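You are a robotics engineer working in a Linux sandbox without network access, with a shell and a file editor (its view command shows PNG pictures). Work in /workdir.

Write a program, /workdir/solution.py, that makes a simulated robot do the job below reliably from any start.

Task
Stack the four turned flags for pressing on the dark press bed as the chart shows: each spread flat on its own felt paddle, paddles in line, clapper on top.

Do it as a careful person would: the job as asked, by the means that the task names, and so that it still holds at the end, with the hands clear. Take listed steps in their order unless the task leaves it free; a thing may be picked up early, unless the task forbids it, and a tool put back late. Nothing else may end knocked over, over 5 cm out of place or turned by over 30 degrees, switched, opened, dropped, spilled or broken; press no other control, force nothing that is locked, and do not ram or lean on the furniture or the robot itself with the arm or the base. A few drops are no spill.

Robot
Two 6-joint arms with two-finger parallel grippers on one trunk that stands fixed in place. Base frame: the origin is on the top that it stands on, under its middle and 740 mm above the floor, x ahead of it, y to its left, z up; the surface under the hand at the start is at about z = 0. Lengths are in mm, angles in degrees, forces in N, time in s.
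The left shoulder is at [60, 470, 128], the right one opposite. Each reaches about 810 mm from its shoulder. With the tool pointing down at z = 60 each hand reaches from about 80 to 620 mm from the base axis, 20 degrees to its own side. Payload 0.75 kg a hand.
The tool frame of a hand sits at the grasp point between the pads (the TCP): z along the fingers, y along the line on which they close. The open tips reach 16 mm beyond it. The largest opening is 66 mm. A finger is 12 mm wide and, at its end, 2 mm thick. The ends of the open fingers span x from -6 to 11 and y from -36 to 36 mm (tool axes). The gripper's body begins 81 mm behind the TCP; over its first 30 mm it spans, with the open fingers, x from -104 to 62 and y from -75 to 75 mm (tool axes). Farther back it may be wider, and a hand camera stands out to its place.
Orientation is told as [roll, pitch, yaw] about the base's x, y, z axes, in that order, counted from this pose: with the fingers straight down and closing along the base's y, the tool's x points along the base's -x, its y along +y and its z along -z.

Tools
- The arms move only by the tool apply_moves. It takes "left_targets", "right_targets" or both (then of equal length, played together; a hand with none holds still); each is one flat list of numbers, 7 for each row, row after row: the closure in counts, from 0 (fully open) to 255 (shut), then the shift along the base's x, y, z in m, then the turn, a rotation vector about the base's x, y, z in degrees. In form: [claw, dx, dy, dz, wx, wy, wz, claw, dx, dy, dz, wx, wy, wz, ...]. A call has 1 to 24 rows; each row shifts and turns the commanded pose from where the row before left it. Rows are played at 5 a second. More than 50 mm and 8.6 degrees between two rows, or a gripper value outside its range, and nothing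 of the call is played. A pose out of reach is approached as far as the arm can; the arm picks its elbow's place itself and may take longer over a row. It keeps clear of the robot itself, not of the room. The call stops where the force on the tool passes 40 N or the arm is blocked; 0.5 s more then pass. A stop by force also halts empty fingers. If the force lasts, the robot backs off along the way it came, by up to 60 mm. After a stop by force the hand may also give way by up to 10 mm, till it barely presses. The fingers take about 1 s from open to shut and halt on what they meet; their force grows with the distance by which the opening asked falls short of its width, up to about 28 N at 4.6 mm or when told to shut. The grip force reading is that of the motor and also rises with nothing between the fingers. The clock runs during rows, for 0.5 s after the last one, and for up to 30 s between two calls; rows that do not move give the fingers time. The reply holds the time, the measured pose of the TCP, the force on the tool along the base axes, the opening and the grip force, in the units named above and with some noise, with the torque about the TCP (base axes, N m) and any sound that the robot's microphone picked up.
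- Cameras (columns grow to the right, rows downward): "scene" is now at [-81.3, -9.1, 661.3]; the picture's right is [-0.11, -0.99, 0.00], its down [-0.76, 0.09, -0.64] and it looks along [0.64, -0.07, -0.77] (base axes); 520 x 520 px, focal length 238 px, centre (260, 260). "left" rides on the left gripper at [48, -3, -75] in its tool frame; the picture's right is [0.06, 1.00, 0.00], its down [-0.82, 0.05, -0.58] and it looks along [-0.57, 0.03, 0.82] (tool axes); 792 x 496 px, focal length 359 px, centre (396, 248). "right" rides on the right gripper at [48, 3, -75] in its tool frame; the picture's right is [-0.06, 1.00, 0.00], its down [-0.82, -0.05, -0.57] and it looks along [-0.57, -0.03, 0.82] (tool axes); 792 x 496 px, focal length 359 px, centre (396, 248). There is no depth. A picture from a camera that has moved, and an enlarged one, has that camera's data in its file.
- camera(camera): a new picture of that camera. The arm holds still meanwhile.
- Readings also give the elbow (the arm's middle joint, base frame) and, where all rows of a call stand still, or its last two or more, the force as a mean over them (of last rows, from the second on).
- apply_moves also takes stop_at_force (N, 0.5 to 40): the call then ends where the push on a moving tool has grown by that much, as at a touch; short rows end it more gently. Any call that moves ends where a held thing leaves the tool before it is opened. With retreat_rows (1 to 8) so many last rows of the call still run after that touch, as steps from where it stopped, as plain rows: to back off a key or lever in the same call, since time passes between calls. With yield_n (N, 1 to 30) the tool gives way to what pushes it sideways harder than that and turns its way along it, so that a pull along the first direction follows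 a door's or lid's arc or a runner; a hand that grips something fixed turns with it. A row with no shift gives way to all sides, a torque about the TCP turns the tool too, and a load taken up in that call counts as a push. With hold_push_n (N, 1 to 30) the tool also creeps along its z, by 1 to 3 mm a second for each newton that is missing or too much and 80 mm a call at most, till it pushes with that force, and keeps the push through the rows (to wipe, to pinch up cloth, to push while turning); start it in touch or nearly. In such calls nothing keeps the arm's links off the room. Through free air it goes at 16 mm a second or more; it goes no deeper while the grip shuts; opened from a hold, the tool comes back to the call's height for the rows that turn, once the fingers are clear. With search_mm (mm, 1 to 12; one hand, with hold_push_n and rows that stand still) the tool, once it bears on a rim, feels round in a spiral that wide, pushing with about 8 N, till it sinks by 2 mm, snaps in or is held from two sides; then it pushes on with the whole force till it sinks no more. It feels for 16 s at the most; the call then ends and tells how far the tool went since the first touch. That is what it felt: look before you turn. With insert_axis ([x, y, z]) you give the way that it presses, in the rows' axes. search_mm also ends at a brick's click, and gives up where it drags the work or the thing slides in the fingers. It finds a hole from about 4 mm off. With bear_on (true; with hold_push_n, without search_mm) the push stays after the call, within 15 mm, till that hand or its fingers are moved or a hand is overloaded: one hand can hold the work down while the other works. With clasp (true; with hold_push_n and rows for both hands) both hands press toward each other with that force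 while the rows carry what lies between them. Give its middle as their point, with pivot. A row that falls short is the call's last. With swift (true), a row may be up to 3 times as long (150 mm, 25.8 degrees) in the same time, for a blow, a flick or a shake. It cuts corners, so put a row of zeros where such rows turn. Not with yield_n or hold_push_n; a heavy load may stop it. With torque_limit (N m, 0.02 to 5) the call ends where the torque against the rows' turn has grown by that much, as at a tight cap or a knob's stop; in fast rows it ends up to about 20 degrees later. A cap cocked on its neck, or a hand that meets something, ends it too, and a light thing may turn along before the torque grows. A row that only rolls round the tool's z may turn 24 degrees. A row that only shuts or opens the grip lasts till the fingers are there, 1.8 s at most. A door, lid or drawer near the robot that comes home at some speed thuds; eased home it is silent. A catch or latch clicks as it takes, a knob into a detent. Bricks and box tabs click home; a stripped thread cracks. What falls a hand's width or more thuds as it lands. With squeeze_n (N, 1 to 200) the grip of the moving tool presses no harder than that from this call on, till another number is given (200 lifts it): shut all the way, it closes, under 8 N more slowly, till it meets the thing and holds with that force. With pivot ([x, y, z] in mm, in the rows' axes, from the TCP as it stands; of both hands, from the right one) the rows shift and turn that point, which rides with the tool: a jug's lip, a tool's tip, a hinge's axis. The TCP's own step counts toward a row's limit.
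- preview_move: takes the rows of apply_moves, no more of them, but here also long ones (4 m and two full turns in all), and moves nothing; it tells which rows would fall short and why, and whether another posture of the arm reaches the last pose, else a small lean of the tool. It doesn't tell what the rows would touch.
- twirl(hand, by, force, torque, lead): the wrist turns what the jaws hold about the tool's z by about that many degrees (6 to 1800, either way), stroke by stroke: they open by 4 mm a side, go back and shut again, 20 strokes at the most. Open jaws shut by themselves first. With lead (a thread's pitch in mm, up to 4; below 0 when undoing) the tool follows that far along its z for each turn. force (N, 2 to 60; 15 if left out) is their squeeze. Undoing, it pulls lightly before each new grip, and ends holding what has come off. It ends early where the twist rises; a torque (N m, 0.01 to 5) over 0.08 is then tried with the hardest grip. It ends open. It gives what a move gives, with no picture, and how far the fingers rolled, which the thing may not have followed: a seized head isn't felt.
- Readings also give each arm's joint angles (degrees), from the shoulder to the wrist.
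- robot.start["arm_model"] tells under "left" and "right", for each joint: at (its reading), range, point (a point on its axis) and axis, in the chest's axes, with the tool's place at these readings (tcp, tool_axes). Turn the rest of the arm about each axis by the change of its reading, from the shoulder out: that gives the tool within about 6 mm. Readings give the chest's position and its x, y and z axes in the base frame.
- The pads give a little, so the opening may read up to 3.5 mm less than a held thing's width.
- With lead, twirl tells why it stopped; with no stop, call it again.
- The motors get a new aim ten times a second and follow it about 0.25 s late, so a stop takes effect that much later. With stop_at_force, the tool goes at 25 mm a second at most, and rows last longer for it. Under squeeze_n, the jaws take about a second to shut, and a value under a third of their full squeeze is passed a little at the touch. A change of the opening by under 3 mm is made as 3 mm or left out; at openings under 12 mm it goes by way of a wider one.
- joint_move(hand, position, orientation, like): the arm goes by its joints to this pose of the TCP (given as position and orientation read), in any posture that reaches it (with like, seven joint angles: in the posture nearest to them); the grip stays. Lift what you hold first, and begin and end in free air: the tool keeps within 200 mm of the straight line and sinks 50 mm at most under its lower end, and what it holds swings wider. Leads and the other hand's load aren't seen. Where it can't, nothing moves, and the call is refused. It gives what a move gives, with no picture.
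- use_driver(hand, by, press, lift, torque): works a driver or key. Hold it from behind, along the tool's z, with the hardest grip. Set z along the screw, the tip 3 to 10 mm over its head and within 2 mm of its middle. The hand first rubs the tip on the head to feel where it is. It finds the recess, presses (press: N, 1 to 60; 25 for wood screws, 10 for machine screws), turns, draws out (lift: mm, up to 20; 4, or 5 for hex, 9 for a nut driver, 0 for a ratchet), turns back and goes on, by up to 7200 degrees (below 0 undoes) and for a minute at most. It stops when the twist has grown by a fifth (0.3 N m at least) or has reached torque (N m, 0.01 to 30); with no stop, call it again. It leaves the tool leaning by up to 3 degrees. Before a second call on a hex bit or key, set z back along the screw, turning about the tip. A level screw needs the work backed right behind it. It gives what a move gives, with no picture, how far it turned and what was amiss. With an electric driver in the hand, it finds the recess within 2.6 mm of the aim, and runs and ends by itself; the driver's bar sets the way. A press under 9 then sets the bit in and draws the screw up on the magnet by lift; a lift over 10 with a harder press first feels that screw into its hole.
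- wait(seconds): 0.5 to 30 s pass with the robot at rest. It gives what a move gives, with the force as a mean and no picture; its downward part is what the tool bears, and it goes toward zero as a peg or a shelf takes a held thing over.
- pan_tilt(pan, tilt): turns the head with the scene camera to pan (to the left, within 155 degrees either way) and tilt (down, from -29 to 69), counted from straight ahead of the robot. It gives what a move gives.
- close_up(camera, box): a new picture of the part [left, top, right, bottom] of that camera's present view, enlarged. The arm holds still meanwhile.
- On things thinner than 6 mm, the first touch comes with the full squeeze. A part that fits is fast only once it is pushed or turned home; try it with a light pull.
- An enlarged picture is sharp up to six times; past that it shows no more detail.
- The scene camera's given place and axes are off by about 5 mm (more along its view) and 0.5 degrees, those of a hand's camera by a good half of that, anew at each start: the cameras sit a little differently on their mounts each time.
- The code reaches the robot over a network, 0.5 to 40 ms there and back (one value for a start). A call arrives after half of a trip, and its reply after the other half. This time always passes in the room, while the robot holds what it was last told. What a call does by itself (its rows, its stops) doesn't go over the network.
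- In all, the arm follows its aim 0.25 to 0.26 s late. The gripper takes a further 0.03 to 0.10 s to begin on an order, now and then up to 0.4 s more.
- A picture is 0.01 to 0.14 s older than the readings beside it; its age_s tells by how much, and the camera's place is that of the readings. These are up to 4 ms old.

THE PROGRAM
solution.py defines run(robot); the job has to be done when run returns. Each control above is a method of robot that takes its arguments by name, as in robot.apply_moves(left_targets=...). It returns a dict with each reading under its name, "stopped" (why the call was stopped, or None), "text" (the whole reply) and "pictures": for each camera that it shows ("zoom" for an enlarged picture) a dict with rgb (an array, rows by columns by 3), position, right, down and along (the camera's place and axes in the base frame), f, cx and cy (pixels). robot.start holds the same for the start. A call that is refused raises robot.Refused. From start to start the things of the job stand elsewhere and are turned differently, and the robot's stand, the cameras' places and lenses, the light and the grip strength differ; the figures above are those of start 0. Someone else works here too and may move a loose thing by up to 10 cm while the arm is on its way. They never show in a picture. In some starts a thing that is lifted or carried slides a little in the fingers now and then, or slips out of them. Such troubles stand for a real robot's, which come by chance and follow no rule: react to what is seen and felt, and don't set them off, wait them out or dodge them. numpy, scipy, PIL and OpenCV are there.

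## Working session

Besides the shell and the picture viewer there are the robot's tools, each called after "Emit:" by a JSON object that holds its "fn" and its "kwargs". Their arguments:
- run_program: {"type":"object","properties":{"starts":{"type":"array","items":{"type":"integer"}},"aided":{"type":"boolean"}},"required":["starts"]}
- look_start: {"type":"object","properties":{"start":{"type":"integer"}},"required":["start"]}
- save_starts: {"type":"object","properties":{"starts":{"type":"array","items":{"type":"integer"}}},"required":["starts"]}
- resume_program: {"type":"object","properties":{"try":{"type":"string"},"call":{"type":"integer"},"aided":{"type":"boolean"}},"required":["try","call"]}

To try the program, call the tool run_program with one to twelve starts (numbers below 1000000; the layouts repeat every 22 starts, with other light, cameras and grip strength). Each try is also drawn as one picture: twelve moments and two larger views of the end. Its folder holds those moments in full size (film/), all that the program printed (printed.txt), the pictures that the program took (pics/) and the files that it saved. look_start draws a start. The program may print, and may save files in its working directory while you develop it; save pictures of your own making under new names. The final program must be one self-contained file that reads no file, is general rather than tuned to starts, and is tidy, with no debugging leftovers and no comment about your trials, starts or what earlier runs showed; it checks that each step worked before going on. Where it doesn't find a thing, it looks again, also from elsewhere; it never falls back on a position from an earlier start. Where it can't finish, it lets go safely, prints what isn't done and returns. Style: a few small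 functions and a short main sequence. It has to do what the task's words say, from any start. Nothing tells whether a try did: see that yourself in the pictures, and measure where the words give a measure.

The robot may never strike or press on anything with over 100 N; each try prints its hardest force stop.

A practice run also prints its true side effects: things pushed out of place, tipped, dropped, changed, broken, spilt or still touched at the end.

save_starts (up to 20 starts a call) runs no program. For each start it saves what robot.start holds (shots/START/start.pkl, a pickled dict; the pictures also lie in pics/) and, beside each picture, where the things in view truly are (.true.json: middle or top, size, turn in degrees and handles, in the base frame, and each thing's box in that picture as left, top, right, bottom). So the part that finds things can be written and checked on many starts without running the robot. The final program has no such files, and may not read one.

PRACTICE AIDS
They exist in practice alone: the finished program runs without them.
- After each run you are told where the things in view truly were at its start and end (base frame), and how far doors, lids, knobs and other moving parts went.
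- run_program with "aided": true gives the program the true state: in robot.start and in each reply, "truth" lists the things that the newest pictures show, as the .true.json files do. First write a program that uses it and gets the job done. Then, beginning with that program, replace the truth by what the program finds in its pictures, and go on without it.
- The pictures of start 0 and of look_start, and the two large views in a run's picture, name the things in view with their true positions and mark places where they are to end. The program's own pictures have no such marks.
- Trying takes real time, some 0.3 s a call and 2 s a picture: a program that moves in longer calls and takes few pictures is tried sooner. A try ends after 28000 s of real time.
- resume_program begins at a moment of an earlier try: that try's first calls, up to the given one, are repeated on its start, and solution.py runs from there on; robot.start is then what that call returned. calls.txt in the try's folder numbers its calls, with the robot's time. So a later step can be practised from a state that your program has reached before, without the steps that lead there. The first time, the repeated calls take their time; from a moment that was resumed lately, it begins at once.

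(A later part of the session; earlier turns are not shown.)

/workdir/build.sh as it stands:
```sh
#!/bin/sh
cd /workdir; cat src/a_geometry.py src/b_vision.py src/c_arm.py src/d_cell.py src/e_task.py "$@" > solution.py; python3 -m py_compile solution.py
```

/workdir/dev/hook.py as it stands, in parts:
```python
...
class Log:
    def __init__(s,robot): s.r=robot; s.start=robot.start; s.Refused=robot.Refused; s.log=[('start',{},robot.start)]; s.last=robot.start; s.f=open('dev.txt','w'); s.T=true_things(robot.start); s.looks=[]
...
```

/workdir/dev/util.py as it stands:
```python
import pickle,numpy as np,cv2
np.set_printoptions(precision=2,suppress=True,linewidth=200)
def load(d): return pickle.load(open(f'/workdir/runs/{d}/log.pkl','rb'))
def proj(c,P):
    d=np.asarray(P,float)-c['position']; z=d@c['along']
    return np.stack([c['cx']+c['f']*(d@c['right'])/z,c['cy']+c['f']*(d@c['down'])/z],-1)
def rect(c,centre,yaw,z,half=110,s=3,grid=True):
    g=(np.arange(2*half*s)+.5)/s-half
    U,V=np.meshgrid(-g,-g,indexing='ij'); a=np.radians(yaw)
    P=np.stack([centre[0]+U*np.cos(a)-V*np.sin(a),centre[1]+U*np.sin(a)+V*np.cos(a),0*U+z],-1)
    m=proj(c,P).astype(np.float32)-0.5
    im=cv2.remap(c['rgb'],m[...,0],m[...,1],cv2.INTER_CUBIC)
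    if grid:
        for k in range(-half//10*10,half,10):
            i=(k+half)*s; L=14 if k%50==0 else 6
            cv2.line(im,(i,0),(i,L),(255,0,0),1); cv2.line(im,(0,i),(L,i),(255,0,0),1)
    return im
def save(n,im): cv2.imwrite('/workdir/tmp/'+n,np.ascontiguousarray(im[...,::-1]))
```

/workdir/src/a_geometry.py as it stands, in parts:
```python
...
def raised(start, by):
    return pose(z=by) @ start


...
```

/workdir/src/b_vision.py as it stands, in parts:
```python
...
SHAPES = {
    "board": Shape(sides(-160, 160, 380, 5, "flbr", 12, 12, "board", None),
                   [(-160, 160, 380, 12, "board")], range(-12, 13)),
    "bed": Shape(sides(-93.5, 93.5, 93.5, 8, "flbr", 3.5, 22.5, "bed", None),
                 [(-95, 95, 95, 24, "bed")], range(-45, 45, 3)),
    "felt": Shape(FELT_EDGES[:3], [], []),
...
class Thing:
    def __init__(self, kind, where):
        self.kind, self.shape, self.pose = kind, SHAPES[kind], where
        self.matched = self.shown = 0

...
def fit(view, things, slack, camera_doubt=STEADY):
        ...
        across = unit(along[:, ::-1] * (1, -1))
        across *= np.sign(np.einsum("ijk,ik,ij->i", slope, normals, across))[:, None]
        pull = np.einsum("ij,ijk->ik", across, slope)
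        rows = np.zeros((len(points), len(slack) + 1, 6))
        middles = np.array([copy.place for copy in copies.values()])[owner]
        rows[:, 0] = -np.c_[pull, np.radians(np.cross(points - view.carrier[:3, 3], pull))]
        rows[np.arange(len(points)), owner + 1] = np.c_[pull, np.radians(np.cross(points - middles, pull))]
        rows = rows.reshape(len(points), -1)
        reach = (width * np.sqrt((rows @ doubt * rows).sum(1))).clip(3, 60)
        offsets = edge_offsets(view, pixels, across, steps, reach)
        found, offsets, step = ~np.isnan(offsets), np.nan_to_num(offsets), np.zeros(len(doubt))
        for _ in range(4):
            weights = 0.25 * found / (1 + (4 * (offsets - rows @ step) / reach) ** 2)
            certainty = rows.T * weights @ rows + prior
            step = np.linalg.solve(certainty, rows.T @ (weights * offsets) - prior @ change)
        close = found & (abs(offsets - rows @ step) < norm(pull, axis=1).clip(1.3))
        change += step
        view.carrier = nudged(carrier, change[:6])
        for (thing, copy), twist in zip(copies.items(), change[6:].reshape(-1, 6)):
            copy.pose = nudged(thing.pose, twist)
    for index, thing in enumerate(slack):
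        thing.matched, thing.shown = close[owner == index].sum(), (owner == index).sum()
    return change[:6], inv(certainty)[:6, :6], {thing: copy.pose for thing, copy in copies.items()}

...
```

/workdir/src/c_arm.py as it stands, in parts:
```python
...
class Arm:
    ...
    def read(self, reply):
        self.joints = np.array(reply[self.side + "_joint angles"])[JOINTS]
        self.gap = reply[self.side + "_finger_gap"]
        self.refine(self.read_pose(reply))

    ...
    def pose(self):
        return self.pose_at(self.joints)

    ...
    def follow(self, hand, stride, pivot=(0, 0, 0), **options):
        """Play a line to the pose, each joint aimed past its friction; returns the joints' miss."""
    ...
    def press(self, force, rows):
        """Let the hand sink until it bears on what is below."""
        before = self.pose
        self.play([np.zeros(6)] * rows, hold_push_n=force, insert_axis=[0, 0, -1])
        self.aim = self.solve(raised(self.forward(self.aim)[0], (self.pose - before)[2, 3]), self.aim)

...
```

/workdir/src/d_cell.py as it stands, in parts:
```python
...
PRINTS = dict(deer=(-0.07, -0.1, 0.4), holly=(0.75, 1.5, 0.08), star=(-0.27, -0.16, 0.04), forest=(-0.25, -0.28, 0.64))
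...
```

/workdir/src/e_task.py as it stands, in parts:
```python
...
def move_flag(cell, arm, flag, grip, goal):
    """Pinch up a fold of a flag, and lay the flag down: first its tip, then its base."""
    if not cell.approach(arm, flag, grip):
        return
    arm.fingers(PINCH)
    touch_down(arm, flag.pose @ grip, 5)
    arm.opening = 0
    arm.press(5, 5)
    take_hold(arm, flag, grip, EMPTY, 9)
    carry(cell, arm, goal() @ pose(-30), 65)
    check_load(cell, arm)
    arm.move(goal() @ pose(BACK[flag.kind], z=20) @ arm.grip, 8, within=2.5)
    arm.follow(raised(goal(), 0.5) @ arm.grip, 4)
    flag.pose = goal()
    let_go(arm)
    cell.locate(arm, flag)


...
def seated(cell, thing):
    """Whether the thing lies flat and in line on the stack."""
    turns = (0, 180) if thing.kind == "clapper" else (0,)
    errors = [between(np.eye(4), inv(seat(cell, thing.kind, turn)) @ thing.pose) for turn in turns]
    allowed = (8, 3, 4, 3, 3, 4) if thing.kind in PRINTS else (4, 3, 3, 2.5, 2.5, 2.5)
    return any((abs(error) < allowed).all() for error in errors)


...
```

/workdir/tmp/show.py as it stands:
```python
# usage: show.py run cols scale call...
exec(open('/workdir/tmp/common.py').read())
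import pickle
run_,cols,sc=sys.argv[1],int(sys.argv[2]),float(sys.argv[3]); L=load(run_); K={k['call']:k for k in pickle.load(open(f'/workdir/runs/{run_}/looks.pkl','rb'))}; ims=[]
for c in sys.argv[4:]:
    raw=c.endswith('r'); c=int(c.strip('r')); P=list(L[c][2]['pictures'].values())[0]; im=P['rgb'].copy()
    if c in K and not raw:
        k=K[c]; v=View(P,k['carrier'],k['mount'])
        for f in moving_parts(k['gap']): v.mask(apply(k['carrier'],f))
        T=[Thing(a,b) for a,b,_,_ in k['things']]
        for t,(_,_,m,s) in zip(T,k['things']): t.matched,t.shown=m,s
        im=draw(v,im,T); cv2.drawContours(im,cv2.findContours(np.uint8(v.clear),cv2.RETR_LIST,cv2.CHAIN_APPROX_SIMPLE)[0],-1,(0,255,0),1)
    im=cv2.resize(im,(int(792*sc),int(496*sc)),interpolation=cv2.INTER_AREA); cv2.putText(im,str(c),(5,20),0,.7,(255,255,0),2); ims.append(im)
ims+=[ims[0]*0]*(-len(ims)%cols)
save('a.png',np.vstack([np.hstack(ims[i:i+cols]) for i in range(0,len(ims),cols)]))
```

Emit:
{"fn": "run_program", "kwargs": {"starts": [9], "aided": true}}

```text
start 9: the program ran to its end; ended at 115 s after 81 calls; force stops 0; side effects: none; picture: runs/020_start9/film.png
truly, at the start (base frame, mm): felt paddle middle [288.0, -34.0, 19.0], turned -90.0 degrees; felt paddle middle [287.0, 96.0, 19.0], turned -90.0 degrees; felt paddle middle [286.0, 226.0, 19.0], turned -90.0 degrees; felt paddle middle [277.0, 405.0, 19.0], turned -150.0 degrees; turned deer flag middle [394.0, -505.0, 1.0], its own corners [[420.0, -543.0, 1.0], [420.0, -467.0, 1.0], [320.0, -505.0, 1.0], [320.0, -505.0, 1.0]], 100% lying open; turned holly flag middle [267.0, -396.0, 1.0], its own corners [[291.0, -435.0, 1.0], [294.0, -360.0, 1.0], [193.0, -393.0, 0.0], [193.0, -393.0,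 0.0]], 100% lying open; turned star flag middle [395.0, -394.0, 1.0], its own corners [[422.0, -432.0, 1.0], [420.0, -356.0, 1.0], [322.0, -394.0, 0.0], [322.0, -394.0, 0.0]], 100% lying open; turned forest flag middle [259.0, -521.0, 1.0], its own corners [[272.0, -565.0, 1.0], [295.0, -493.0, 1.0], [189.0, -500.0, 0.0], [189.0, -500.0, 0.0]], 100% lying open; wooden clapper middle [452.0, 32.0, 40.0], turned 0.0 degrees; dark press bed middle [321.0, -222.0, 24.0], turned 11.0 degrees
truly, at the end (base frame, mm): felt paddle middle [313.0, -224.0, 43.0], turned -79.0 degrees; felt paddle middle [287.0, 96.0, 19.0], turned -90.0 degrees; felt paddle middle [286.0, 226.0, 19.0], turned -90.0 degrees; felt paddle middle [277.0, 405.0, 19.0], turned -150.0 degrees; turned deer flag middle [358.0, -215.0, 50.0], its own corners [[386.0, -246.0, 51.0], [374.0, -173.0, 50.0], [291.0, -237.0, 49.0], [291.0, -237.0, 49.0]], 100% lying open; turned holly flag middle [267.0, -396.0, 1.0], its own corners [[291.0, -435.0, 1.0], [294.0, -360.0, 1.0], [193.0, -393.0, 0.0], [193.0, -393.0, 0.0]], 100% lying open; turned star flag middle [395.0, -394.0, 1.0], its own corners [[422.0, -432.0, 1.0], [420.0, -356.0, 1.0], [322.0, -394.0, 0.0], [322.0, -394.0, 0.0]], 100% lying open; turned forest flag middle [259.0, -521.0, 1.0], its own corners [[272.0, -565.0, 1.0], [295.0, -493.0, 1.0], [189.0, -500.0, 0.0], [189.0, -500.0, 0.0]], 100% lying open; wooden clapper middle [452.0, 32.0, 40.0], turned 0.0 degrees; dark press bed middle [321.0, -222.0, 24.0], turned 11.0 degrees; blue project board middle [347.0, 61.0, 6.0], turned -90.0 degrees; pressing chart middle [625.0, 50.0, 133.0], turned -90.0 degrees
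Looking again: the deer is not where it was
Looking again: the deer is not where it was
Looking again: the deer is not where it was
Not stacked: deer, paddle, holly, paddle, star, paddle, forest, clapper
```

```bash
cd /workdir; grep -E "RES|xx|!!|Error|DONE|hold|move_|seated|survey" runs/020_start9/dev.txt | cut -c1-160
```

```text
8 t4 survey stack 0 boa(350 60 0|-0 t0.0) bed(323 -223 12|11 t0.0) pad(310 95 12|-0 t0.0) pad(310 -36 12|0 t0.0) pad(293 390 12|-60 t0.0) pad(311 225 12|-0 t0.0
8 t4 move_rigid right paddle (310 -36 12|0 t0.0) grip (-82 0 19|0 t0.0) to (331 -222 36|11 t0.0)
15 t18   hold gap 29.1
29 t30   seated True [ 0.9 -0.1  0.   0.   0.  -0.1]
29 t30 DONE paddle 1
29 t30 move_flag right deer (386 -506 -0|-0 t0.0) grip (8 0 16|90 t0.0) to (349 -218 47|11 t0.0)
38 t42   hold gap 1.6
49 t57   RES deer [[49, -36, 15], [52, 38, 14], [-42, -9, 13]] 1.0
49 t57   seated False [ 5.5 -0.6  0.   0.   0.   6. ]
49 t57 move_flag right deer (355 -219 47|17 t0.0) grip (8 0 16|90 t0.0) to (349 -219 47|11 t0.0)
51 t58   xx locate the deer is not where it was
51 t58   xx move_flag the deer is not where it was
51 t58   xx add_layer the deer is not where it was
56 t64 survey stack 1 boa(350 60 0|-0 t0.0) bed(323 -226 12|11 t0.0) pad(333 -224 36|11 t0.0) pad(309 94 12|0 t0.0) pad(293 390 12|-60 t0.0) pad(310 225 12|0 t0
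62 t80   seated False [-0.5  3.8  0.3 -0.   0.   8.8]
62 t80 move_flag right deer (348 -217 47|20 t0.0) grip (8 0 16|90 t0.0) to (349 -220 47|11 t0.0)
64 t85   RES deer [[49, -36, 15], [52, 38, 14], [-42, -9, 13]] 1.0
66 t86   xx locate the deer is not where it was
66 t86   xx move_flag the deer is not where it was
66 t86   xx add_layer the deer is not where it was
71 t93 survey stack 1 boa(350 60 0|-0 t0.0) bed(323 -226 12|11 t0.0) pad(333 -224 36|11 t0.0) pad(309 94 12|0 t0.0) pad(293 390 12|-60 t0.0) pad(310 225 12|0 t0
77 t108   seated False [-0.5  3.6  0.3 -0.   0.   8.7]
77 t108 move_flag right deer (348 -217 47|20 t0.0) grip (8 0 16|90 t0.0) to (349 -220 47|11 t0.0)
79 t114   RES deer [[49, -36, 15], [52, 38, 14], [-42, -9, 13]] 1.0
81 t115   xx locate the deer is not where it was
81 t115   xx move_flag the deer is not where it was
81 t115   xx add_layer the deer is not where it was
```

```bash
cd /workdir; sed -n 28,48p runs/020_start9/dev.txt | cut -c1-150; python tmp/show.py 020_start9 3 0.66 40r 42r 49r 51 51r 33r
```

```text
30 t34     move r (394 -506 91|90 t0.0) n1 [-0.7  0.2  0.9  0.2  0.4  0.1] F [-5.  1.  0.]
31 t34   look r [ 0.3 -4.2 -1.1 -0.1  0.  -0.1] 284/331 deer 66/68 (388 -506 -0|-0 t0.0) err[1 -1 -0|-0] T 1.0
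32 t36     move r (396 -506 41|90 t0.0) n1 [-1.2  1.  -3.5  0.2  0.1  0.1] F [1. 0. 5.]
33 t36   look r [-1.6 -1.  -0.4 -0.1 -0.1 -0. ] 185/187 deer 61/61 (387 -506 -0|-0 t0.0) err[1 -1 -0|-0] T 1.0
35 t38     move r (395 -506 26|90 t0.0) n1 [-1.1 -0.4  0.7  0.   0.1 -0.2] F [2. 0. 4.]
37 t40     press (396 -505 19|90 t0.2) gap 21.8 F [2.3, -0.8, 6.9]
38 t42     press (395 -505 20|90 t0.1) gap 1.6 F [0.6, -1.3, 10.5]
38 t42   hold gap 1.6
39 t44     move r (395 -505 134|90 t0.1) n1 [ 2.6 -0.7 -0.4 -0.2 -0.1 -0.6] F [ 2.  1. -6.]
40 t44   look r [-1.5 -1.9  0.6 -0.   0.1  0.1] 139/149 deer 61/61 (383 -506 115|0 t0.3) err[-5 -1 7|-5] T 0.8
40 t44   grip change [0. 0. 0. 0. 0. 0.] gap 1.6
41 t48     move r (327 -222 134|101 t0.1) n1 [ 0.3  1.4  0.4  0.1 -0.2  0.3] F [-6. -6. -2.]
42 t48   look r [ 0.6 -0.9  0.3 -0.  -0.3 -0.1] 247/278 deer 61/61 (318 -226 114|10 t0.2) err[-7 -3 7|-6] T 0.83
42 t48   grip change [0. 0. 0. 0. 0. 0.] gap 1.6
44 t51     move r (363 -215 86|101 t0.1) n2 [-0.  -0.3  0.3 -0.  -0.   0.3] F [0. 1. 4.]
47 t55     move r (357 -217 127|101 t0.3) n1 [-0.5 -1.   2.5  0.  -0.1 -0.3] F [-1.  0. -5.]
49 t57   look r [-0.7 -2.4  0.6  0.1  0.2 -0.3] 510/584 deer 38/68 (355 -219 47|17 t0.0) err[4 -0 -2|-1] T 1.0
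49 t57   RES deer [[49, -36, 15], [52, 38, 14], [-42, -9, 13]] 1.0
49 t57   seated False [ 5.5 -0.6  0.   0.   0.   6. ]
49 t57 move_flag right deer (355 -219 47|17 t0.0) grip (8 0 16|90 t0.0) to (349 -219 47|11 t0.0)
50 t58     move r (362 -217 138|107 t0.0) n1 [ 0.9 -0.2  2.2  0.2 -0.3 -0.3] F [-5. -4. -3.]
```

View /workdir/tmp/a.png

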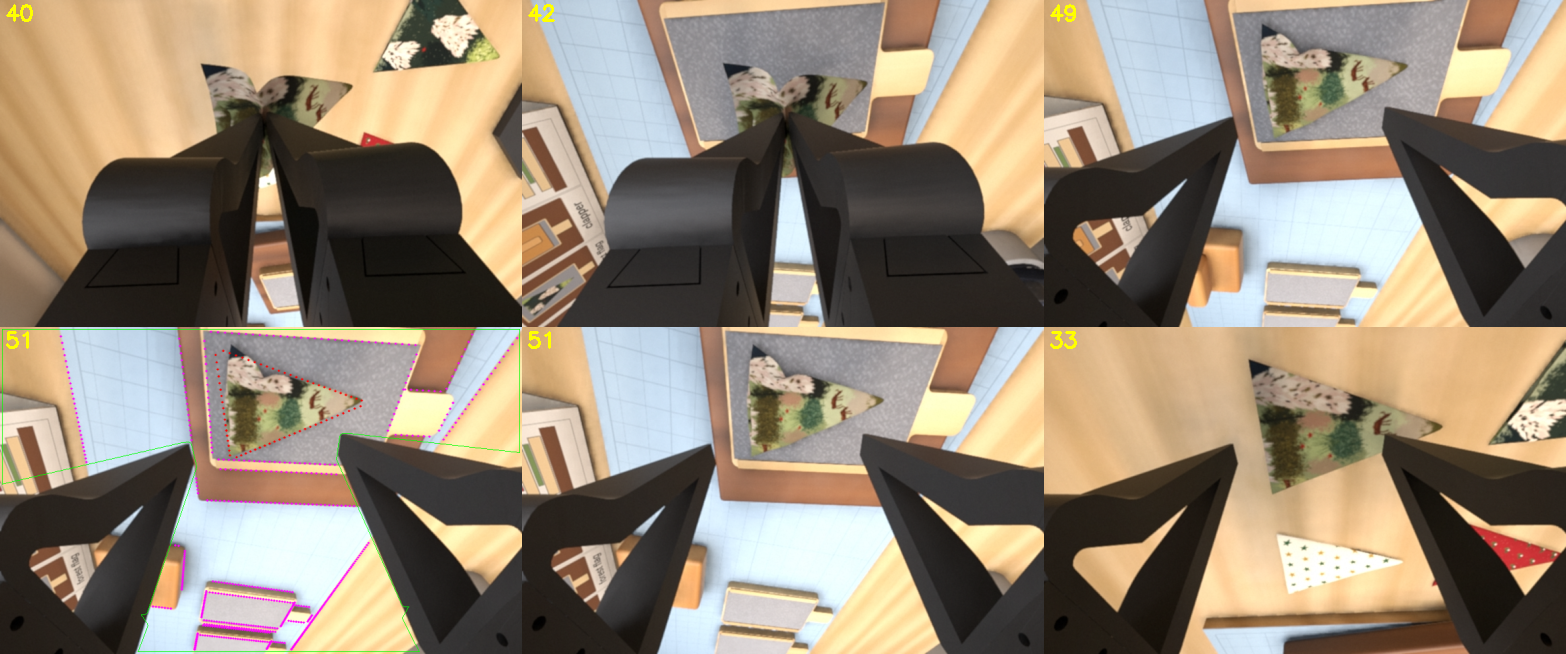

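```bash
cd /workdir; python - <<'E'
p='src/b_vision.py'; s=open(p).read()
s=s.replace('''    def __init__(self, kind, where):
        self.kind, self.shape, self.pose = kind, SHAPES[kind], where
''','''    def __init__(self, kind, where, give=1):
        self.kind, self.shape, self.pose = kind, SHAPES[kind], where
        self.give = give    # how far its edges may be from those of its shape
''')
s=s.replace('''        reach = (width * np.sqrt((rows @ doubt * rows).sum(1))).clip(3, 60)
''','''        give = np.array([thing.give for thing in slack])[owner] * norm(pull, axis=1)
        reach = np.maximum(width * np.sqrt((rows @ doubt * rows).sum(1)), give - 1).clip(3, 60)
''')
s=s.replace("< norm(pull, axis=1).clip(1.3))","< give.clip(1.3))")
open(p,'w').write(s)
p='src/e_task.py'; s=open(p).read()
s=s.replace('''    arm.follow(raised(goal(), 0.5) @ arm.grip, 4)
    flag.pose = goal()
''','''    arm.follow(raised(goal(), -1) @ arm.grip, 4)
    arm.press(3, 2)
    arm.opening = SPREAD[flag.kind]
    arm.press(3, 4)
    flag.pose, flag.give = goal(), 3.5
''')
s=s.replace('''    allowed = (8, 3, 4, 3, 3, 4) if thing.kind in PRINTS else (4, 3, 3, 2.5, 2.5, 2.5)
''','''    allowed = (12, 6, 4, 3, 3, 10) if thing.kind in PRINTS else (4, 3, 3, 2.5, 2.5, 2.5)
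''')
open(p,'w').write(s)
E
cat > dev/e8.py <<'E'
BACK=dict(deer=7,holly=7,star=0,forest=8); OFF=dict(deer=8,holly=4,star=8,forest=0); SPREAD=dict(deer=28,holly=28,star=34,forest=24)
_mf=move_flag
def move_flag(cell,arm,flag,grip,goal): _mf(cell,arm,flag,pose(OFF[flag.kind]-8)@grip,goal)
E
./build.sh dev/hook.py dev/e8.py
```

```text
(no output)
```

Emit:
{"fn": "run_program", "kwargs": {"starts": [9], "aided": true}}

```text
start 9: the program ran to its end; ended at 454 s after 368 calls; force stops 0; side effects: none; picture: runs/021_start9/film.png
truly, at the start (base frame, mm): felt paddle middle [288.0, -34.0, 19.0], turned -90.0 degrees; felt paddle middle [287.0, 96.0, 19.0], turned -90.0 degrees; felt paddle middle [286.0, 226.0, 19.0], turned -90.0 degrees; felt paddle middle [277.0, 405.0, 19.0], turned -150.0 degrees; turned deer flag middle [394.0, -505.0, 1.0], its own corners [[420.0, -543.0, 1.0], [420.0, -467.0, 1.0], [320.0, -505.0, 1.0], [320.0, -505.0, 1.0]], 100% lying open; turned holly flag middle [267.0, -396.0, 1.0], its own corners [[291.0, -435.0, 1.0], [294.0, -360.0, 1.0], [193.0, -393.0, 0.0], [193.0, -393.0, 0.0]], 100% lying open; turned star flag middle [395.0, -394.0, 1.0], its own corners [[422.0, -432.0, 1.0], [420.0, -356.0, 1.0], [322.0, -394.0, 0.0], [322.0, -394.0, 0.0]], 100% lying open; turned forest flag middle [259.0, -521.0, 1.0], its own corners [[272.0, -565.0, 1.0], [295.0, -493.0, 1.0], [189.0, -500.0, 0.0], [189.0, -500.0, 0.0]], 100% lying open; wooden clapper middle [452.0, 32.0, 40.0], turned 0.0 degrees; dark press bed middle [321.0, -222.0, 24.0], turned 11.0 degrees
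truly, at the end (base frame, mm): felt paddle middle [302.0, -224.0, 43.0], turned -79.0 degrees; felt paddle middle [296.0, -226.0, 56.0], turned -78.0 degrees; felt paddle middle [296.0, -227.0, 69.0], turned -77.0 degrees; felt paddle middle [293.0, -227.0, 82.0], turned -77.0 degrees; turned forest flag middle [335.0, -216.0, 89.0], its own corners [[371.0, -245.0, 89.0], [349.0, -173.0, 89.0], [266.0, -234.0, 88.0], [266.0, -234.0, 88.0]], 100% lying open; wooden clapper middle [309.0, -225.0, 117.0], turned -76.0 degrees; dark press bed middle [321.0, -222.0, 24.0], turned 11.0 degrees
Looking again: the holly is not where it was
Looking again: the right arm fell short of [455.  23. 158.]
Not stacked:
```

```bash
cd /workdir; grep -E "RES|xx|!!|Error|DONE|hold|move_|seated|survey" runs/021_start9/dev.txt | cut -c1-130
```

```text
8 t4 survey stack 0 boa(350 60 0|0 t0.0) bed(324 -227 12|11 t0.0) pad(310 -35 12|0 t0.0) pad(292 390 12|-60 t0.0) pad(310 226 12|-
8 t4 move_rigid right paddle (310 -35 12|0 t0.0) grip (-82 0 19|0 t0.0) to (332 -225 36|11 t0.0)
15 t17   hold gap 29.1
29 t30   seated True [1.2 1.9 0.  0.  0.  0.2]
29 t30 DONE paddle 1
29 t30 move_flag right deer (387 -507 -0|-0 t0.0) grip (8 0 16|90 t0.0) to (350 -217 47|11 t0.0)
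38 t42   hold gap 1.6
50 t58   RES deer [[53, -34, 22], [52, 35, 24], [-45, -2, 12]] 1.0
50 t58   seated True [4.8 0.4 0.  0.  0.  1.9]
50 t58 DONE deer 2
50 t58 move_rigid right paddle (309 93 12|0 t0.0) grip (-93 0 19|0 t24.0) to (333 -221 49|11 t0.0)
57 t68   hold gap 29.1
73 t83   seated True [-1.3 -0.9  0.   0.   0.   0.1]
73 t83 DONE paddle 3
73 t83 move_flag right holly (264 -398 -0|-3 t0.0) grip (4 0 16|90 t0.0) to (348 -219 60|11 t0.0)
83 t100   hold gap 1.3
95 t116   xx locate the holly is not where it was
95 t116   xx move_flag the holly is not where it was
95 t116   xx add_layer the holly is not where it was
100 t122 survey stack 3 boa(350 60 0|0 t0.0) bed(324 -226 12|12 t0.0) pad(327 -222 36|11 t0.0) dee(350 -219 47|13 t0.0) pad(321 -2
100 t122 move_flag right holly (271 -397 -0|0 t0.1) grip (4 0 16|90 t0.0) to (337 -222 60|12 t0.0)
110 t140   hold gap 1.9
121 t155   RES holly [[44, -32, 13], [45, 41, 14], [-49, 0, 15]] 1.0
121 t155   seated False [-6.8  6.6  0.   0.   0.   1.3]
121 t155 move_flag right holly (327 -216 60|13 t0.0) grip (4 0 16|90 t0.0) to (335 -221 60|12 t0.0)
123 t156   RES holly [[44, -32, 13], [45, 41, 14], [-49, 0, 15]] 1.0
125 t157   RES holly [[44, -32, 13], [45, 41, 14], [-49, 0, 15]] 1.0
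130 t168   hold gap 1.9
142 t181   RES holly [[42, -47, 28], [53, 24, 30], [-49, -4, 28]] 1.0
142 t181   seated False [ 6.3 -7.8  0.   0.   0.  -4.7]
142 t181 move_flag right holly (342 -228 60|7 t0.0) grip (4 0 16|90 t0.0) to (334 -222 60|12 t0.0)
144 t182   RES holly [[42, -47, 28], [53, 24, 30], [-49, -4, 28]] 1.0
146 t183   RES holly [[42, -47, 28], [53, 24, 30], [-49, -4, 28]] 1.0
151 t195   hold gap 3.2
164 t208   RES holly [[41, -39, 16], [41, 33, 19], [-53, -7, 15]] 1.0
164 t208   seated True [-6.8 -2.8  0.   0.   0.   2.4]
164 t208 DONE holly 4
164 t208 move_rigid left paddle (309 226 12|0 t0.0) grip (-82 0 19|0 t0.0) to (282 0 12|-0 t0.0)
173 t222   hold gap 29.1
190 t238 move_rigid right paddle (282 -0 12|0 t0.0) grip (-82 0 19|0 t0.0) to (318 -225 62|12 t0.0)
198 t251   hold gap 29.1
212 t264   seated True [-0.5  0.9  0.   0.   0.   0.5]
212 t264 DONE paddle 5
212 t264 move_flag right star (391 -396 0|0 t0.0) grip (8 0 16|90 t0.0) to (334 -221 73|12 t0.0)
222 t281   hold gap 2.9
233 t296   RES star [[45, -39, 20], [52, 32, 14], [-49, 4, 12]] 1.0
233 t296   seated True [-1.3  0.3  0.   0.   0.  -3. ]
233 t296 DONE star 6
233 t296 move_rigid left paddle (291 390 12|-60 t0.0) grip (-82 0 19|0 t0.0) to (282 0 12|-0 t0.0)
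240 t304   hold gap 29.1
253 t317 move_rigid right paddle (281 0 12|0 t0.0) grip (-82 0 19|0 t0.0) to (317 -225 75|12 t0.0)
262 t332   hold gap 29.1
277 t346   seated True [-2.2  0.7  0.   0.   0.   0.1]
277 t346 DONE paddle 7
277 t346 move_flag right forest (254 -521 -0|-18 t0.1) grip (0 0 16|90 t0.0) to (331 -221 86|13 t0.0)
287 t358   hold gap 1.8
298 t374   RES forest [[41, -43, 15], [54, 29, 15], [-44, 11, 12]] 1.0
298 t374   seated False [ -0.    0.8   0.    0.    0.  -10.8]
298 t374 move_flag right forest (330 -220 86|2 t0.0) grip (0 0 16|90 t0.0) to (330 -221 86|13 t0.0)
300 t375   RES forest [[41, -43, 15], [54, 29, 15], [-44, 11, 12]] 1.0
302 t376   RES forest [[41, -43, 15], [54, 29, 15], [-44, 11, 12]] 1.0
308 t384   hold gap 2.1
319 t396   RES forest [[53, -34, 15], [48, 40, 15], [-45, 3, 12]] 1.0
319 t396   seated True [ 3.2  2.2  0.   0.   0.  -0.1]
319 t396 DONE forest 8
319 t396 move_rigid right clapper (456 30 12|90 t0.0) grip (-9 0 51|0 t35.0) to (314 -225 88|-167 t0.0)
326 t404   hold gap 23.7
327 t406   xx move the right arm fell short of [455.  23. 158.]
327 t406   xx move_rigid the right arm fell short of [455.  23. 158.]
327 t406   xx add_layer the right arm fell short of [455.  23. 158.]
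341 t420 survey stack 8 boa(350 60 0|0 t0.0) bed(324 -226 12|11 t0.0) pad(326 -222 36|11 t0.0) dee(349 -220 47|14 t0.0) pad(317 -2
341 t420 move_rigid right clapper (456 30 12|90 t0.0) grip (-9 0 51|0 t35.0) to (314 -226 88|14 t0.0)
348 t431   hold gap 23.7
366 t450 move_rigid right clapper (365 -345 89|90 t3.1) grip (0 0 52|0 t0.0) to (314 -226 88|14 t0.0)
368 t454   seated True [-2.6  1.3  0.   0.   0.   0.5]
368 t454 DONE clapper 9
```

View /workdir/runs/021_start9/film.png

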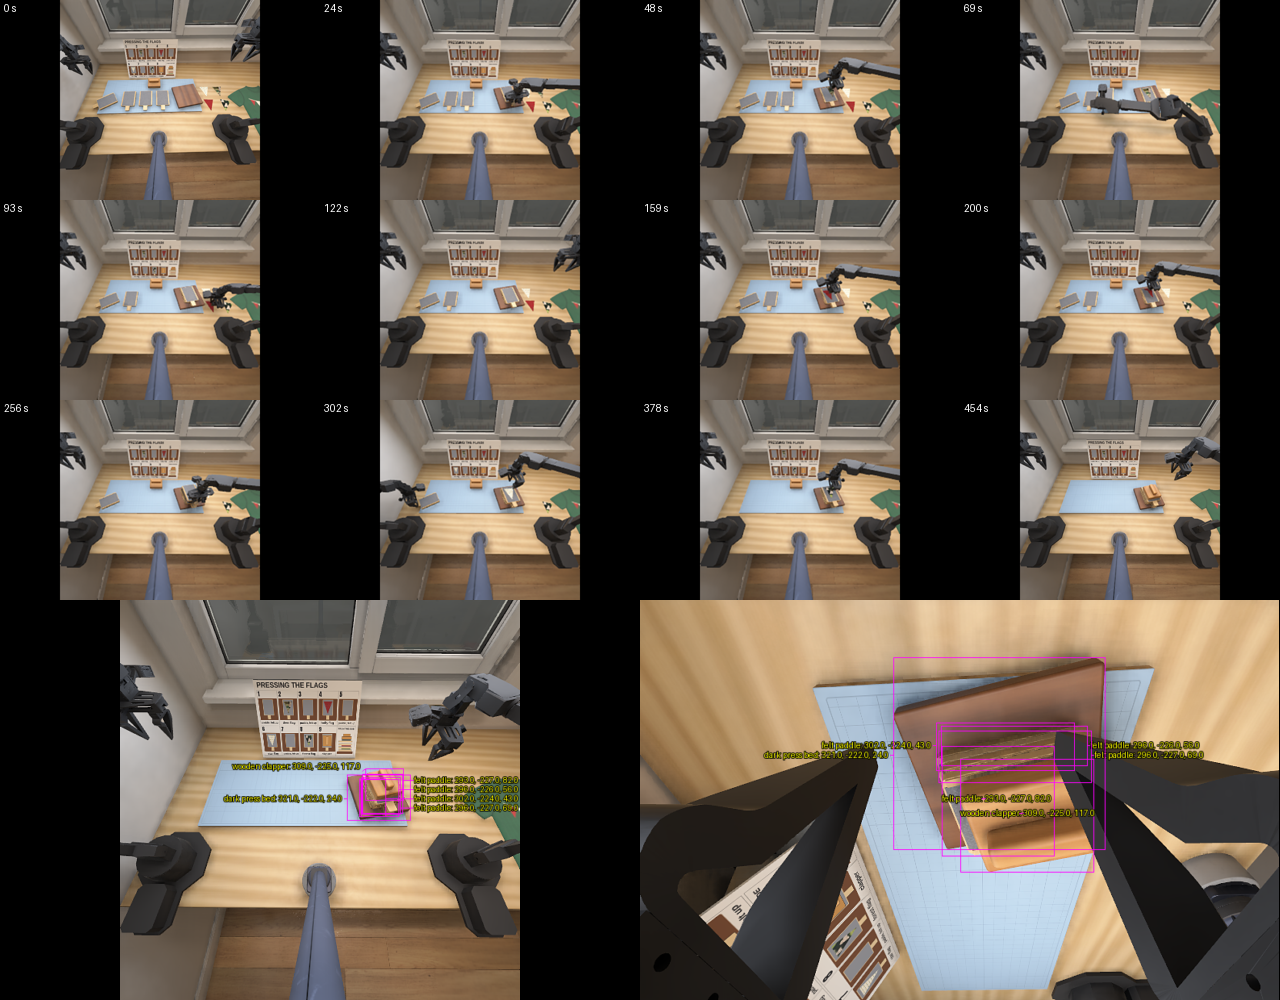

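```bash
cd /workdir; awk '($1>=44 && $1<=95) || $1>=320' runs/021_start9/dev.txt | grep -v "grip change\|survey" | cut -c1-125
```

```text
44 t51     move r (363 -215 86|102 t0.3) n2 [-0.4 -0.9  0.  -0.2  0.1  0.2] F [-8. -6. -1.]
46 t54     press (357 -217 67|101 t0.4) gap 1.6 F [0.7, -0.9, 4.1]
47 t55     press (355 -216 67|102 t0.8) gap 27.2 F [3.9, 3.1, 8.8]
48 t56     move r (355 -216 127|102 t0.8) n1 [ 0.6  0.  -0.7  0.6 -0.5  0.1] F [ 0. -1. -5.]
50 t58   look r [-1.2 -2.   0.1  0.2  0.1 -0.2] 525/617 deer 65/68 (354 -216 47|13 t0.0) err[4 -1 -8|0] T 1.0
50 t58   RES deer [[53, -34, 22], [52, 35, 24], [-45, -2, 12]] 1.0
50 t58   seated True [4.8 0.4 0.  0.  0.  1.9]
50 t58 DONE deer 2
50 t58 move_rigid right paddle (309 93 12|0 t0.0) grip (-93 0 19|0 t24.0) to (333 -221 49|11 t0.0)
51 t63     move r (216 93 106|0 t24.0) n1 [-0.5  2.6 -0.1  0.4  0.1 -0.5] F [ -1. -19.  -4.]
52 t63   look r [-2.   3.4 -0.2  0.1  0.2  0.1] 179/211 paddle 153/174 (310 95 12|0 t0.6) err[5 -1 -0|0] T0 
53 t65     move r (217 95 56|0 t24.0) n1 [ 1.2  2.   0.2  0.5 -0.  -0.2] F [0. 2. 3.]
54 t65   look r [-0.2  0.1 -0.1  0.1 -0.1  0. ] 170/199 paddle 140/162 (310 95 12|0 t0.4) err[5 -1 -0|0] T0 
56 t67     move r (216 95 31|0 t24.0) n1 [-0.1  0.4  0.1  0.4  0.   0.1] F [-2. -3.  6.]
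57 t68   hold gap 29.1
59 t70     move r (217 96 87|0 t24.3) n2 [ 0.1 -0.3  5.6  0.4 -0.1 -0.1] F [ 1. 14. -2.]
60 t70   look r [ 0.4  0.  -0.1 -0.1 -0.  -0.1] 45/49 paddle 22/22 (310 96 63|0 t0.4) err[5 0 1|0] T0 
62 t75     move r (241 -239 87|11 t24.5) n2 [ 0.  -1.  -7.6 -1.   0.2  0.2] F [-0.  0.  4.]
63 t75   look r [ 0.7 -0.8 -0.6  0.2  0.3 -0.4] 129/160 paddle 22/22 (332 -220 77|11 t0.9) err[6 -1 1|-0] T1 
66 t78     move r (241 -239 79|11 t24.8) n3 [ 0.   0.8 -0.6 -0.   0.  -0.3] F [-0.  0.  3.]
67 t78   look r [-0.5 -0.3 -0.1  0.  -0.  -0. ] 123/130 paddle 22/22 (332 -221 62|11 t0.0) err[8 -2 1|-1] T1 
68 t78     move r (241 -239 72|11 t24.9) n1 [ 0.3  0.6  0.2  0.1 -0.1 -0.1] F [-1.  0.  4.]
69 t80     press (241 -240 70|11 t24.7) gap 29.1 F [-1.2, 1.9, 4.4]
71 t82     move r (242 -240 129|11 t25.0) n1 [0.8 0.9 0.3 0.1 0.  0.1] F [-1.  1. -6.]
73 t83   look r [ 0.2  0.7  0.1 -0.2  0.2 -0. ] 200/208 paddle 146/180 (333 -222 48|11 t0.9) err[8 -1 -1|-1] T0 
73 t83   seated True [-1.3 -0.9  0.   0.   0.   0.1]
73 t83 DONE paddle 3
73 t83 move_flag right holly (264 -398 -0|-3 t0.0) grip (4 0 16|90 t0.0) to (348 -219 60|11 t0.0)
74 t88     move r (268 -398 107|87 t0.0) n1 [-0.1  0.4  1.4  0.1  0.7 -0.2] F [-0.  1.  3.]
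75 t88     move r (268 -398 91|87 t0.0) n1 [-1.4  0.4 -1.6 -0.2  0.1 -0.2] F [0. 1. 4.]
76 t88   look r [-1.6 -1.3  3.1 -0.6  0.4  0.6] 294/389 holly 63/68 (262 -396 -0|-3 t0.0) err[3 -0 0|-0] T 1.0
77 t89     move r (266 -397 41|87 t0.0) n1 [-0.1 -0.1 -1.5 -0.2 -0.1 -0.1] F [-0.  2.  4.]
78 t89   look r [-2.1 -1.8 -1.   0.1 -0.2  0.1] 169/186 holly 60/62 (263 -397 -0|-3 t0.0) err[4 -1 0|-0] T 1.0
80 t92     move r (267 -397 26|87 t0.0) n1 [ 0.4  0.5  0.6 -0.2  0.1 -0.1] F [1. 0. 5.]
82 t94     press (267 -397 21|87 t0.4) gap 21.6 F [-1.6, -1.9, 2.5]
83 t100     press (268 -396 21|87 t0.4) gap 1.3 F [-4.3, -1.3, 7.3]
83 t100   hold gap 1.3
84 t103     move r (268 -396 148|87 t0.4) n1 [-1.3  1.3 -5.2 -0.   0.2  0.1] F [ 1.  0. -5.]
85 t103   look r [-0.2  0.2 -0.3  0.2  0.  -0.1] 92/94 holly 60/62 (263 -399 132|-3 t0.2) err[-6 -3 133|-4] T 1.0
86 t106     move r (323 -222 148|101 t0.4) n1 [-0.2 -1.   0.2  0.1 -0.1  0. ] F [-5. -6. -2.]
87 t106   look r [ 0.3 -2.3 -1.5  0.2 -0.4 -0. ] 219/239 holly 60/62 (317 -224 127|11 t0.1) err[49 172 127|10] T 1.0
89 t109     move r (358 -215 101|101 t0.4) n2 [ 0.2 -0.8  1.1  0.3 -0.1 -0. ] F [0. 2. 3.]
91 t111     press (352 -216 79|101 t0.4) gap 1.0 F [0.6, -0.1, 8.6]
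92 t113     press (354 -215 79|101 t0.3) gap 27.5 F [1.4, -1.5, 4.9]
93 t115     move r (354 -215 139|101 t0.3) n1 [ 0.3 -1.3  1.4  0.2 -0.4 -0.6] F [ 0.  1. -6.]
95 t116   look r [ 1.3 -1.5  0.1  0.2  0.3  0.2] 374/446 holly 0/68 (346 -218 60|11 t0.0) err[78 178 60|11] T 1.0
95 t116   xx locate the holly is not where it was
95 t116   xx move_flag the holly is not where it was
95 t116   xx add_layer the holly is not where it was
320 t399     move r (456 21 138|90 t35.0) n1 [-1.   2.8  0.6  0.6  0.  -0.1] F [-10. -11.  -1.]
321 t399   look r [-2.1 -1.6 -1.1 -0.  -0.3 -0. ] 156/156 clapper 37/43 (455 30 13|90 t0.2) err[3 -2 1|-0] T0 
322 t400     move r (455 22 88|90 t35.0) n1 [-0.4  0.2 -1.3  0.1 -0.  -0.2] F [2. 2. 3.]
323 t400   look r [-1.7 -0.9 -0.2  0.  -0.1 -0.1] 135/135 clapper 49/57 (455 31 12|90 t0.1) err[3 -1 0|-0] T0 
325 t403     move r (455 22 63|90 t35.0) n1 [-0.6 -0.5 -0.3  0.2  0.1  0.2] F [2. 2. 4.]
326 t404   hold gap 23.7
327 t406   xx move the right arm fell short of [455.  23. 158.]
327 t406   xx move_rigid the right arm fell short of [455.  23. 158.]
327 t406   xx add_layer the right arm fell short of [455.  23. 158.]
328 t407     move r (455 22 112|89 t33.7) n1 [ 2.2  1.3 -1.6 -0.2 -0.2 -0. ] F [ 9.  9. -1.]
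329 t408     move r (455 23 111|90 t35.0) n1 [ 0.7 -0.1  1.8  0.1 -0.2 -0.1] F [14. 14. -3.]
333 t412     move r (455 23 63|90 t35.0) n4 [-0.5  0.  -2.7 -0.2  0.2  0.2] F [-13. -12.  -2.]
335 t414     move r (456 23 129|90 t35.1) n1 [-0.3 -1.8  3.7  0.2 -0.5  0. ] F [-0. -0. -4.]
337 t416     move r (457 25 133|90 t35.1) n1 [-0.8 -0.9 -4.7 -0.1  0.2 -0.1] F [-3. -2. -4.]
338 t420     move r (340 -450 290|0 t0.0) n1 [ 0.3  0.4 -8.8  0.4  1.2 -0.1] F [ 0.  0. -5.]
341 t420 move_rigid right clapper (456 30 12|90 t0.0) grip (-9 0 51|0 t35.0) to (314 -226 88|14 t0.0)
342 t427     move r (456 20 138|90 t35.0) n1 [-3.7  2.5  1.5  0.5  0.3  0.5] F [-11. -11.  -3.]
343 t427   look r [-1.9 -1.3  0.1  0.   0.   0. ] 155/155 clapper 35/41 (455 29 13|90 t0.1) err[3 -2 1|-0] T0 
344 t428     move r (454 21 88|90 t35.0) n1 [-1.2  0.6  0.1  0.3  0.1  0.1] F [1. 2. 3.]
345 t428   look r [-1.4 -1.5 -0.3  0.1 -0.  -0.1] 134/134 clapper 50/58 (455 30 12|90 t0.1) err[3 -1 0|-0] T0 
347 t430     move r (455 21 63|90 t35.0) n1 [-0.4 -0.5  1.4  0.1 -0.  -0.1] F [3. 1. 3.]
348 t431   hold gap 23.7
350 t434     move r (454 22 156|89 t35.0) n2 [-0.3 -1.4  7.1  0.7 -0.7 -0. ] F [ 7.  8. -4.]
351 t434   look r [-1.9 -1.1  0.4 -0.   0.  -0.1] 38/38 clapper 50/58 (452 30 101|89 t1.2) err[2 -2 0|-1] T1 
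353 t440     move r (305 -228 156|14 t35.0) n2 [ 1.4  4.8 -6.9  0.8  0.3  0.8] F [-1.  1.  2.]
354 t440   look r [-1.3 -0.4 -1.4  0.2  0.1 -0.3] 66/66 clapper 50/58 (312 -232 115|13 t0.9) err[6 -3 1|-0] T1 
358 t443     move r (305 -228 148|14 t35.0) n4 [ 0.3 -0.1  1.2 -0.  -0.1  0.2] F [ 4.  8. -2.]
359 t443   look r [-0.3 -0.2  0.5  0.1  0.  -0.1] 5/5 clapper 50/58 (313 -227 99|14 t0.1) err[5 -3 -1|-0] T0 
361 t445     move r (305 -228 141|14 t35.0) n2 [-0.5 -0.3  0.5  0.1  0.  -0.1] F [ 0. -0.  0.]
362 t446     press (306 -230 138|14 t34.9) gap 23.7 F [-0.9, 0.7, 2.5]
364 t449     move r (307 -230 198|14 t35.1) n1 [ 1.1  0.3 -1.4 -0.3  0.6 -0.3] F [-0.  1. -6.]
366 t450   look r [-1.   0.5  0.   0.   0.   0. ] 174/184 clapper 16/43 (314 -226 88|14 t0.0) err[5 -1 -1|-0] T0 
366 t450 move_rigid right clapper (365 -345 89|90 t3.1) grip (0 0 52|0 t0.0) to (314 -226 88|14 t0.0)
367 t454     move r (365 -348 216|90 t3.1) n1 [-1.9 -1.1  0.5  0.   0.5  0. ] F [-7. -2. -6.]
368 t454   look r [-2.7 -0.9  1.7  0.1 -0.2  0.2] 504/623 clapper 11/62 (365 -345 89|90 t3.1) err[56 -120 0|76] T0 
368 t454   seated True [-2.6  1.3  0.   0.   0.   0.5]
368 t454 DONE clapper 9
```

```bash
cd /workdir; python - <<'E'
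import sys; sys.path.insert(0,'dev')
from util import load
L=load('021_start9')
for i in (37,38,39,41,81,82,83,84,86,89,90,91,92,110,111,113):
    r=L[i][2]; print(i,r['time_s'],r['right_finger_gap'],r['right_finger_force'],r['right_position'],r['right_contact_force'],r['text'][r['text'].rfind('head pan'):][20:200].replace('\n','|'))
E
python tmp/show.py 021_start9 3 0.66 50r 85r 121r 142r 233r 319r 321 323 366
```

```text
37 39.5 21.8 0.1 [392.2, -503.6, 18.0] [1.6, 1.4, 5.6] 1, 58.1]
38 41.9 1.6 26.7 [391.3, -503.8, 17.8] [-4.3, 1.2, 8.5] 1, 58.1]
39 44.0 1.6 27.7 [389.1, -506.7, 132.1] [0.8, 0.5, -5.1] 1, 58.1]
41 47.7 1.6 26.7 [329.4, -218.8, 130.6] [-5.9, -5.6, -3.1] 1, 58.1]
81 92.9 22.6 1.7 [265.6, -395.0, 17.2] [-8.2, -3.3, 28.6] 1, 58.1]
82 94.0 21.6 0.0 [263.6, -395.7, 17.6] [-1.6, -1.9, 2.5] 1, 58.1]
83 100.4 1.3 1.5 [263.9, -395.5, 17.3] [-4.3, -1.3, 7.3] 1, 58.1]
84 102.7 0.8 0.1 [267.1, -399.0, 149.4] [1.0, 0.4, -5.4] 1, 58.1]
86 105.5 0.8 0.1 [321.9, -221.5, 143.9] [-5.1, -6.5, -2.3] 1, 58.1]
89 108.6 0.8 0.0 [353.6, -212.5, 97.0] [0.5, 1.5, 3.0] 1, 58.1]
90 110.4 0.8 0.0 [348.3, -214.6, 77.9] [1.1, 0.8, 4.8] 1, 58.1]
91 111.3 1.0 0.9 [348.3, -214.3, 76.3] [0.6, -0.1, 8.6] 1, 58.1]
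92 113.0 27.5 0.1 [350.1, -213.9, 76.3] [1.4, -1.5, 4.9] 1, 58.1]
110 140.5 1.9 26.5 [271.5, -394.6, 17.5] [-1.5, -0.5, 9.3] 1, 58.1]
111 142.8 1.8 26.8 [272.4, -398.2, 151.3] [1.0, -1.2, -5.5] 1, 58.1]
113 145.4 1.9 26.9 [309.6, -223.6, 143.7] [-5.3, -6.0, -3.3] 1, 58.1]
```

View /workdir/tmp/a.png

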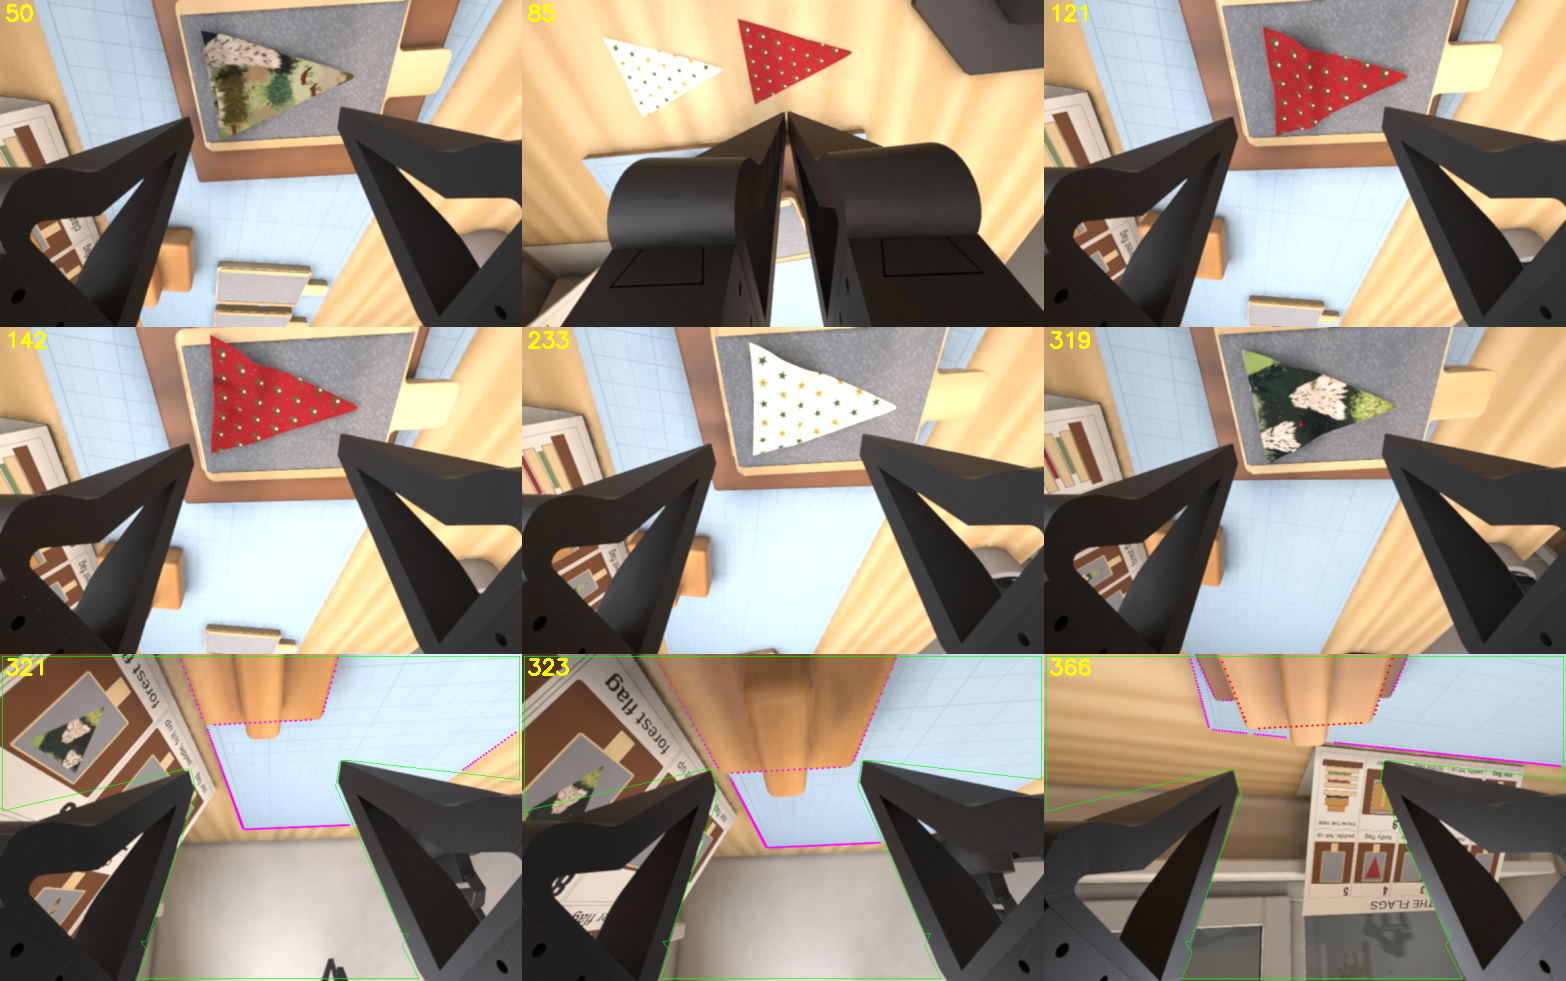

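```bash
cd /workdir; cat tmp/plan.py; python - <<'E'
import sys; sys.path.insert(0,'dev')
from util import load
L=load('018_start9')
for i in (39,52,64,77,90,102,124):
    r=L[i][2]; print(i,r['right_finger_gap'],r['right_finger_force'],end=' | ')
E
```

```text
exec(open('/workdir/tmp/common.py').read())
for run_ in RUNS:
    L=load(run_); rb=Fake(L); cell=Cell(rb); cell.survey(); print(run_)
    for kind in LAYERS:
        K=[t for t in cell.loose if t.kind==kind]
        if not K: print('  no',kind); continue
        t=min(K,key=lambda t:norm(t.place-cell.bed.place)); t0=time.time(); s=''
        if kind in PRINTS: s=[effort(cell,cell.right,t,t.pose,g,seat(cell,kind)) for g in PINCHES]; s=np.array(s); t.pose=seat(cell,kind)
        else:
            for i in range(3):
                goals=[seat(cell,kind,u) for u in ((0,180) if kind=='clapper' else (0,))]
                try: a,g,goal=plan_move(cell,t,goals)
                except Trouble as e: s+=str(e); break
                s+=' %s[%.0f,%.0f]>(%.0f,%.0f|%.0f)'%(a.side[0],heading(g),tilt(g),*goal[:2,3],heading(goal)); t.pose=goal
                if seated(cell,t): break
        cell.loose.remove(t); cell.stack.append(t); print('  ',kind[:3],s,'%.1fs'%(time.time()-t0),end=';')
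    print()
39 0.0 21.0 | 52 0.0 1.5 | 64 0.0 20.9 | 77 0.0 18.6 | 90 0.0 19.5 | 102 1.6 27.1 | 124 3.8 3.8 | 
```

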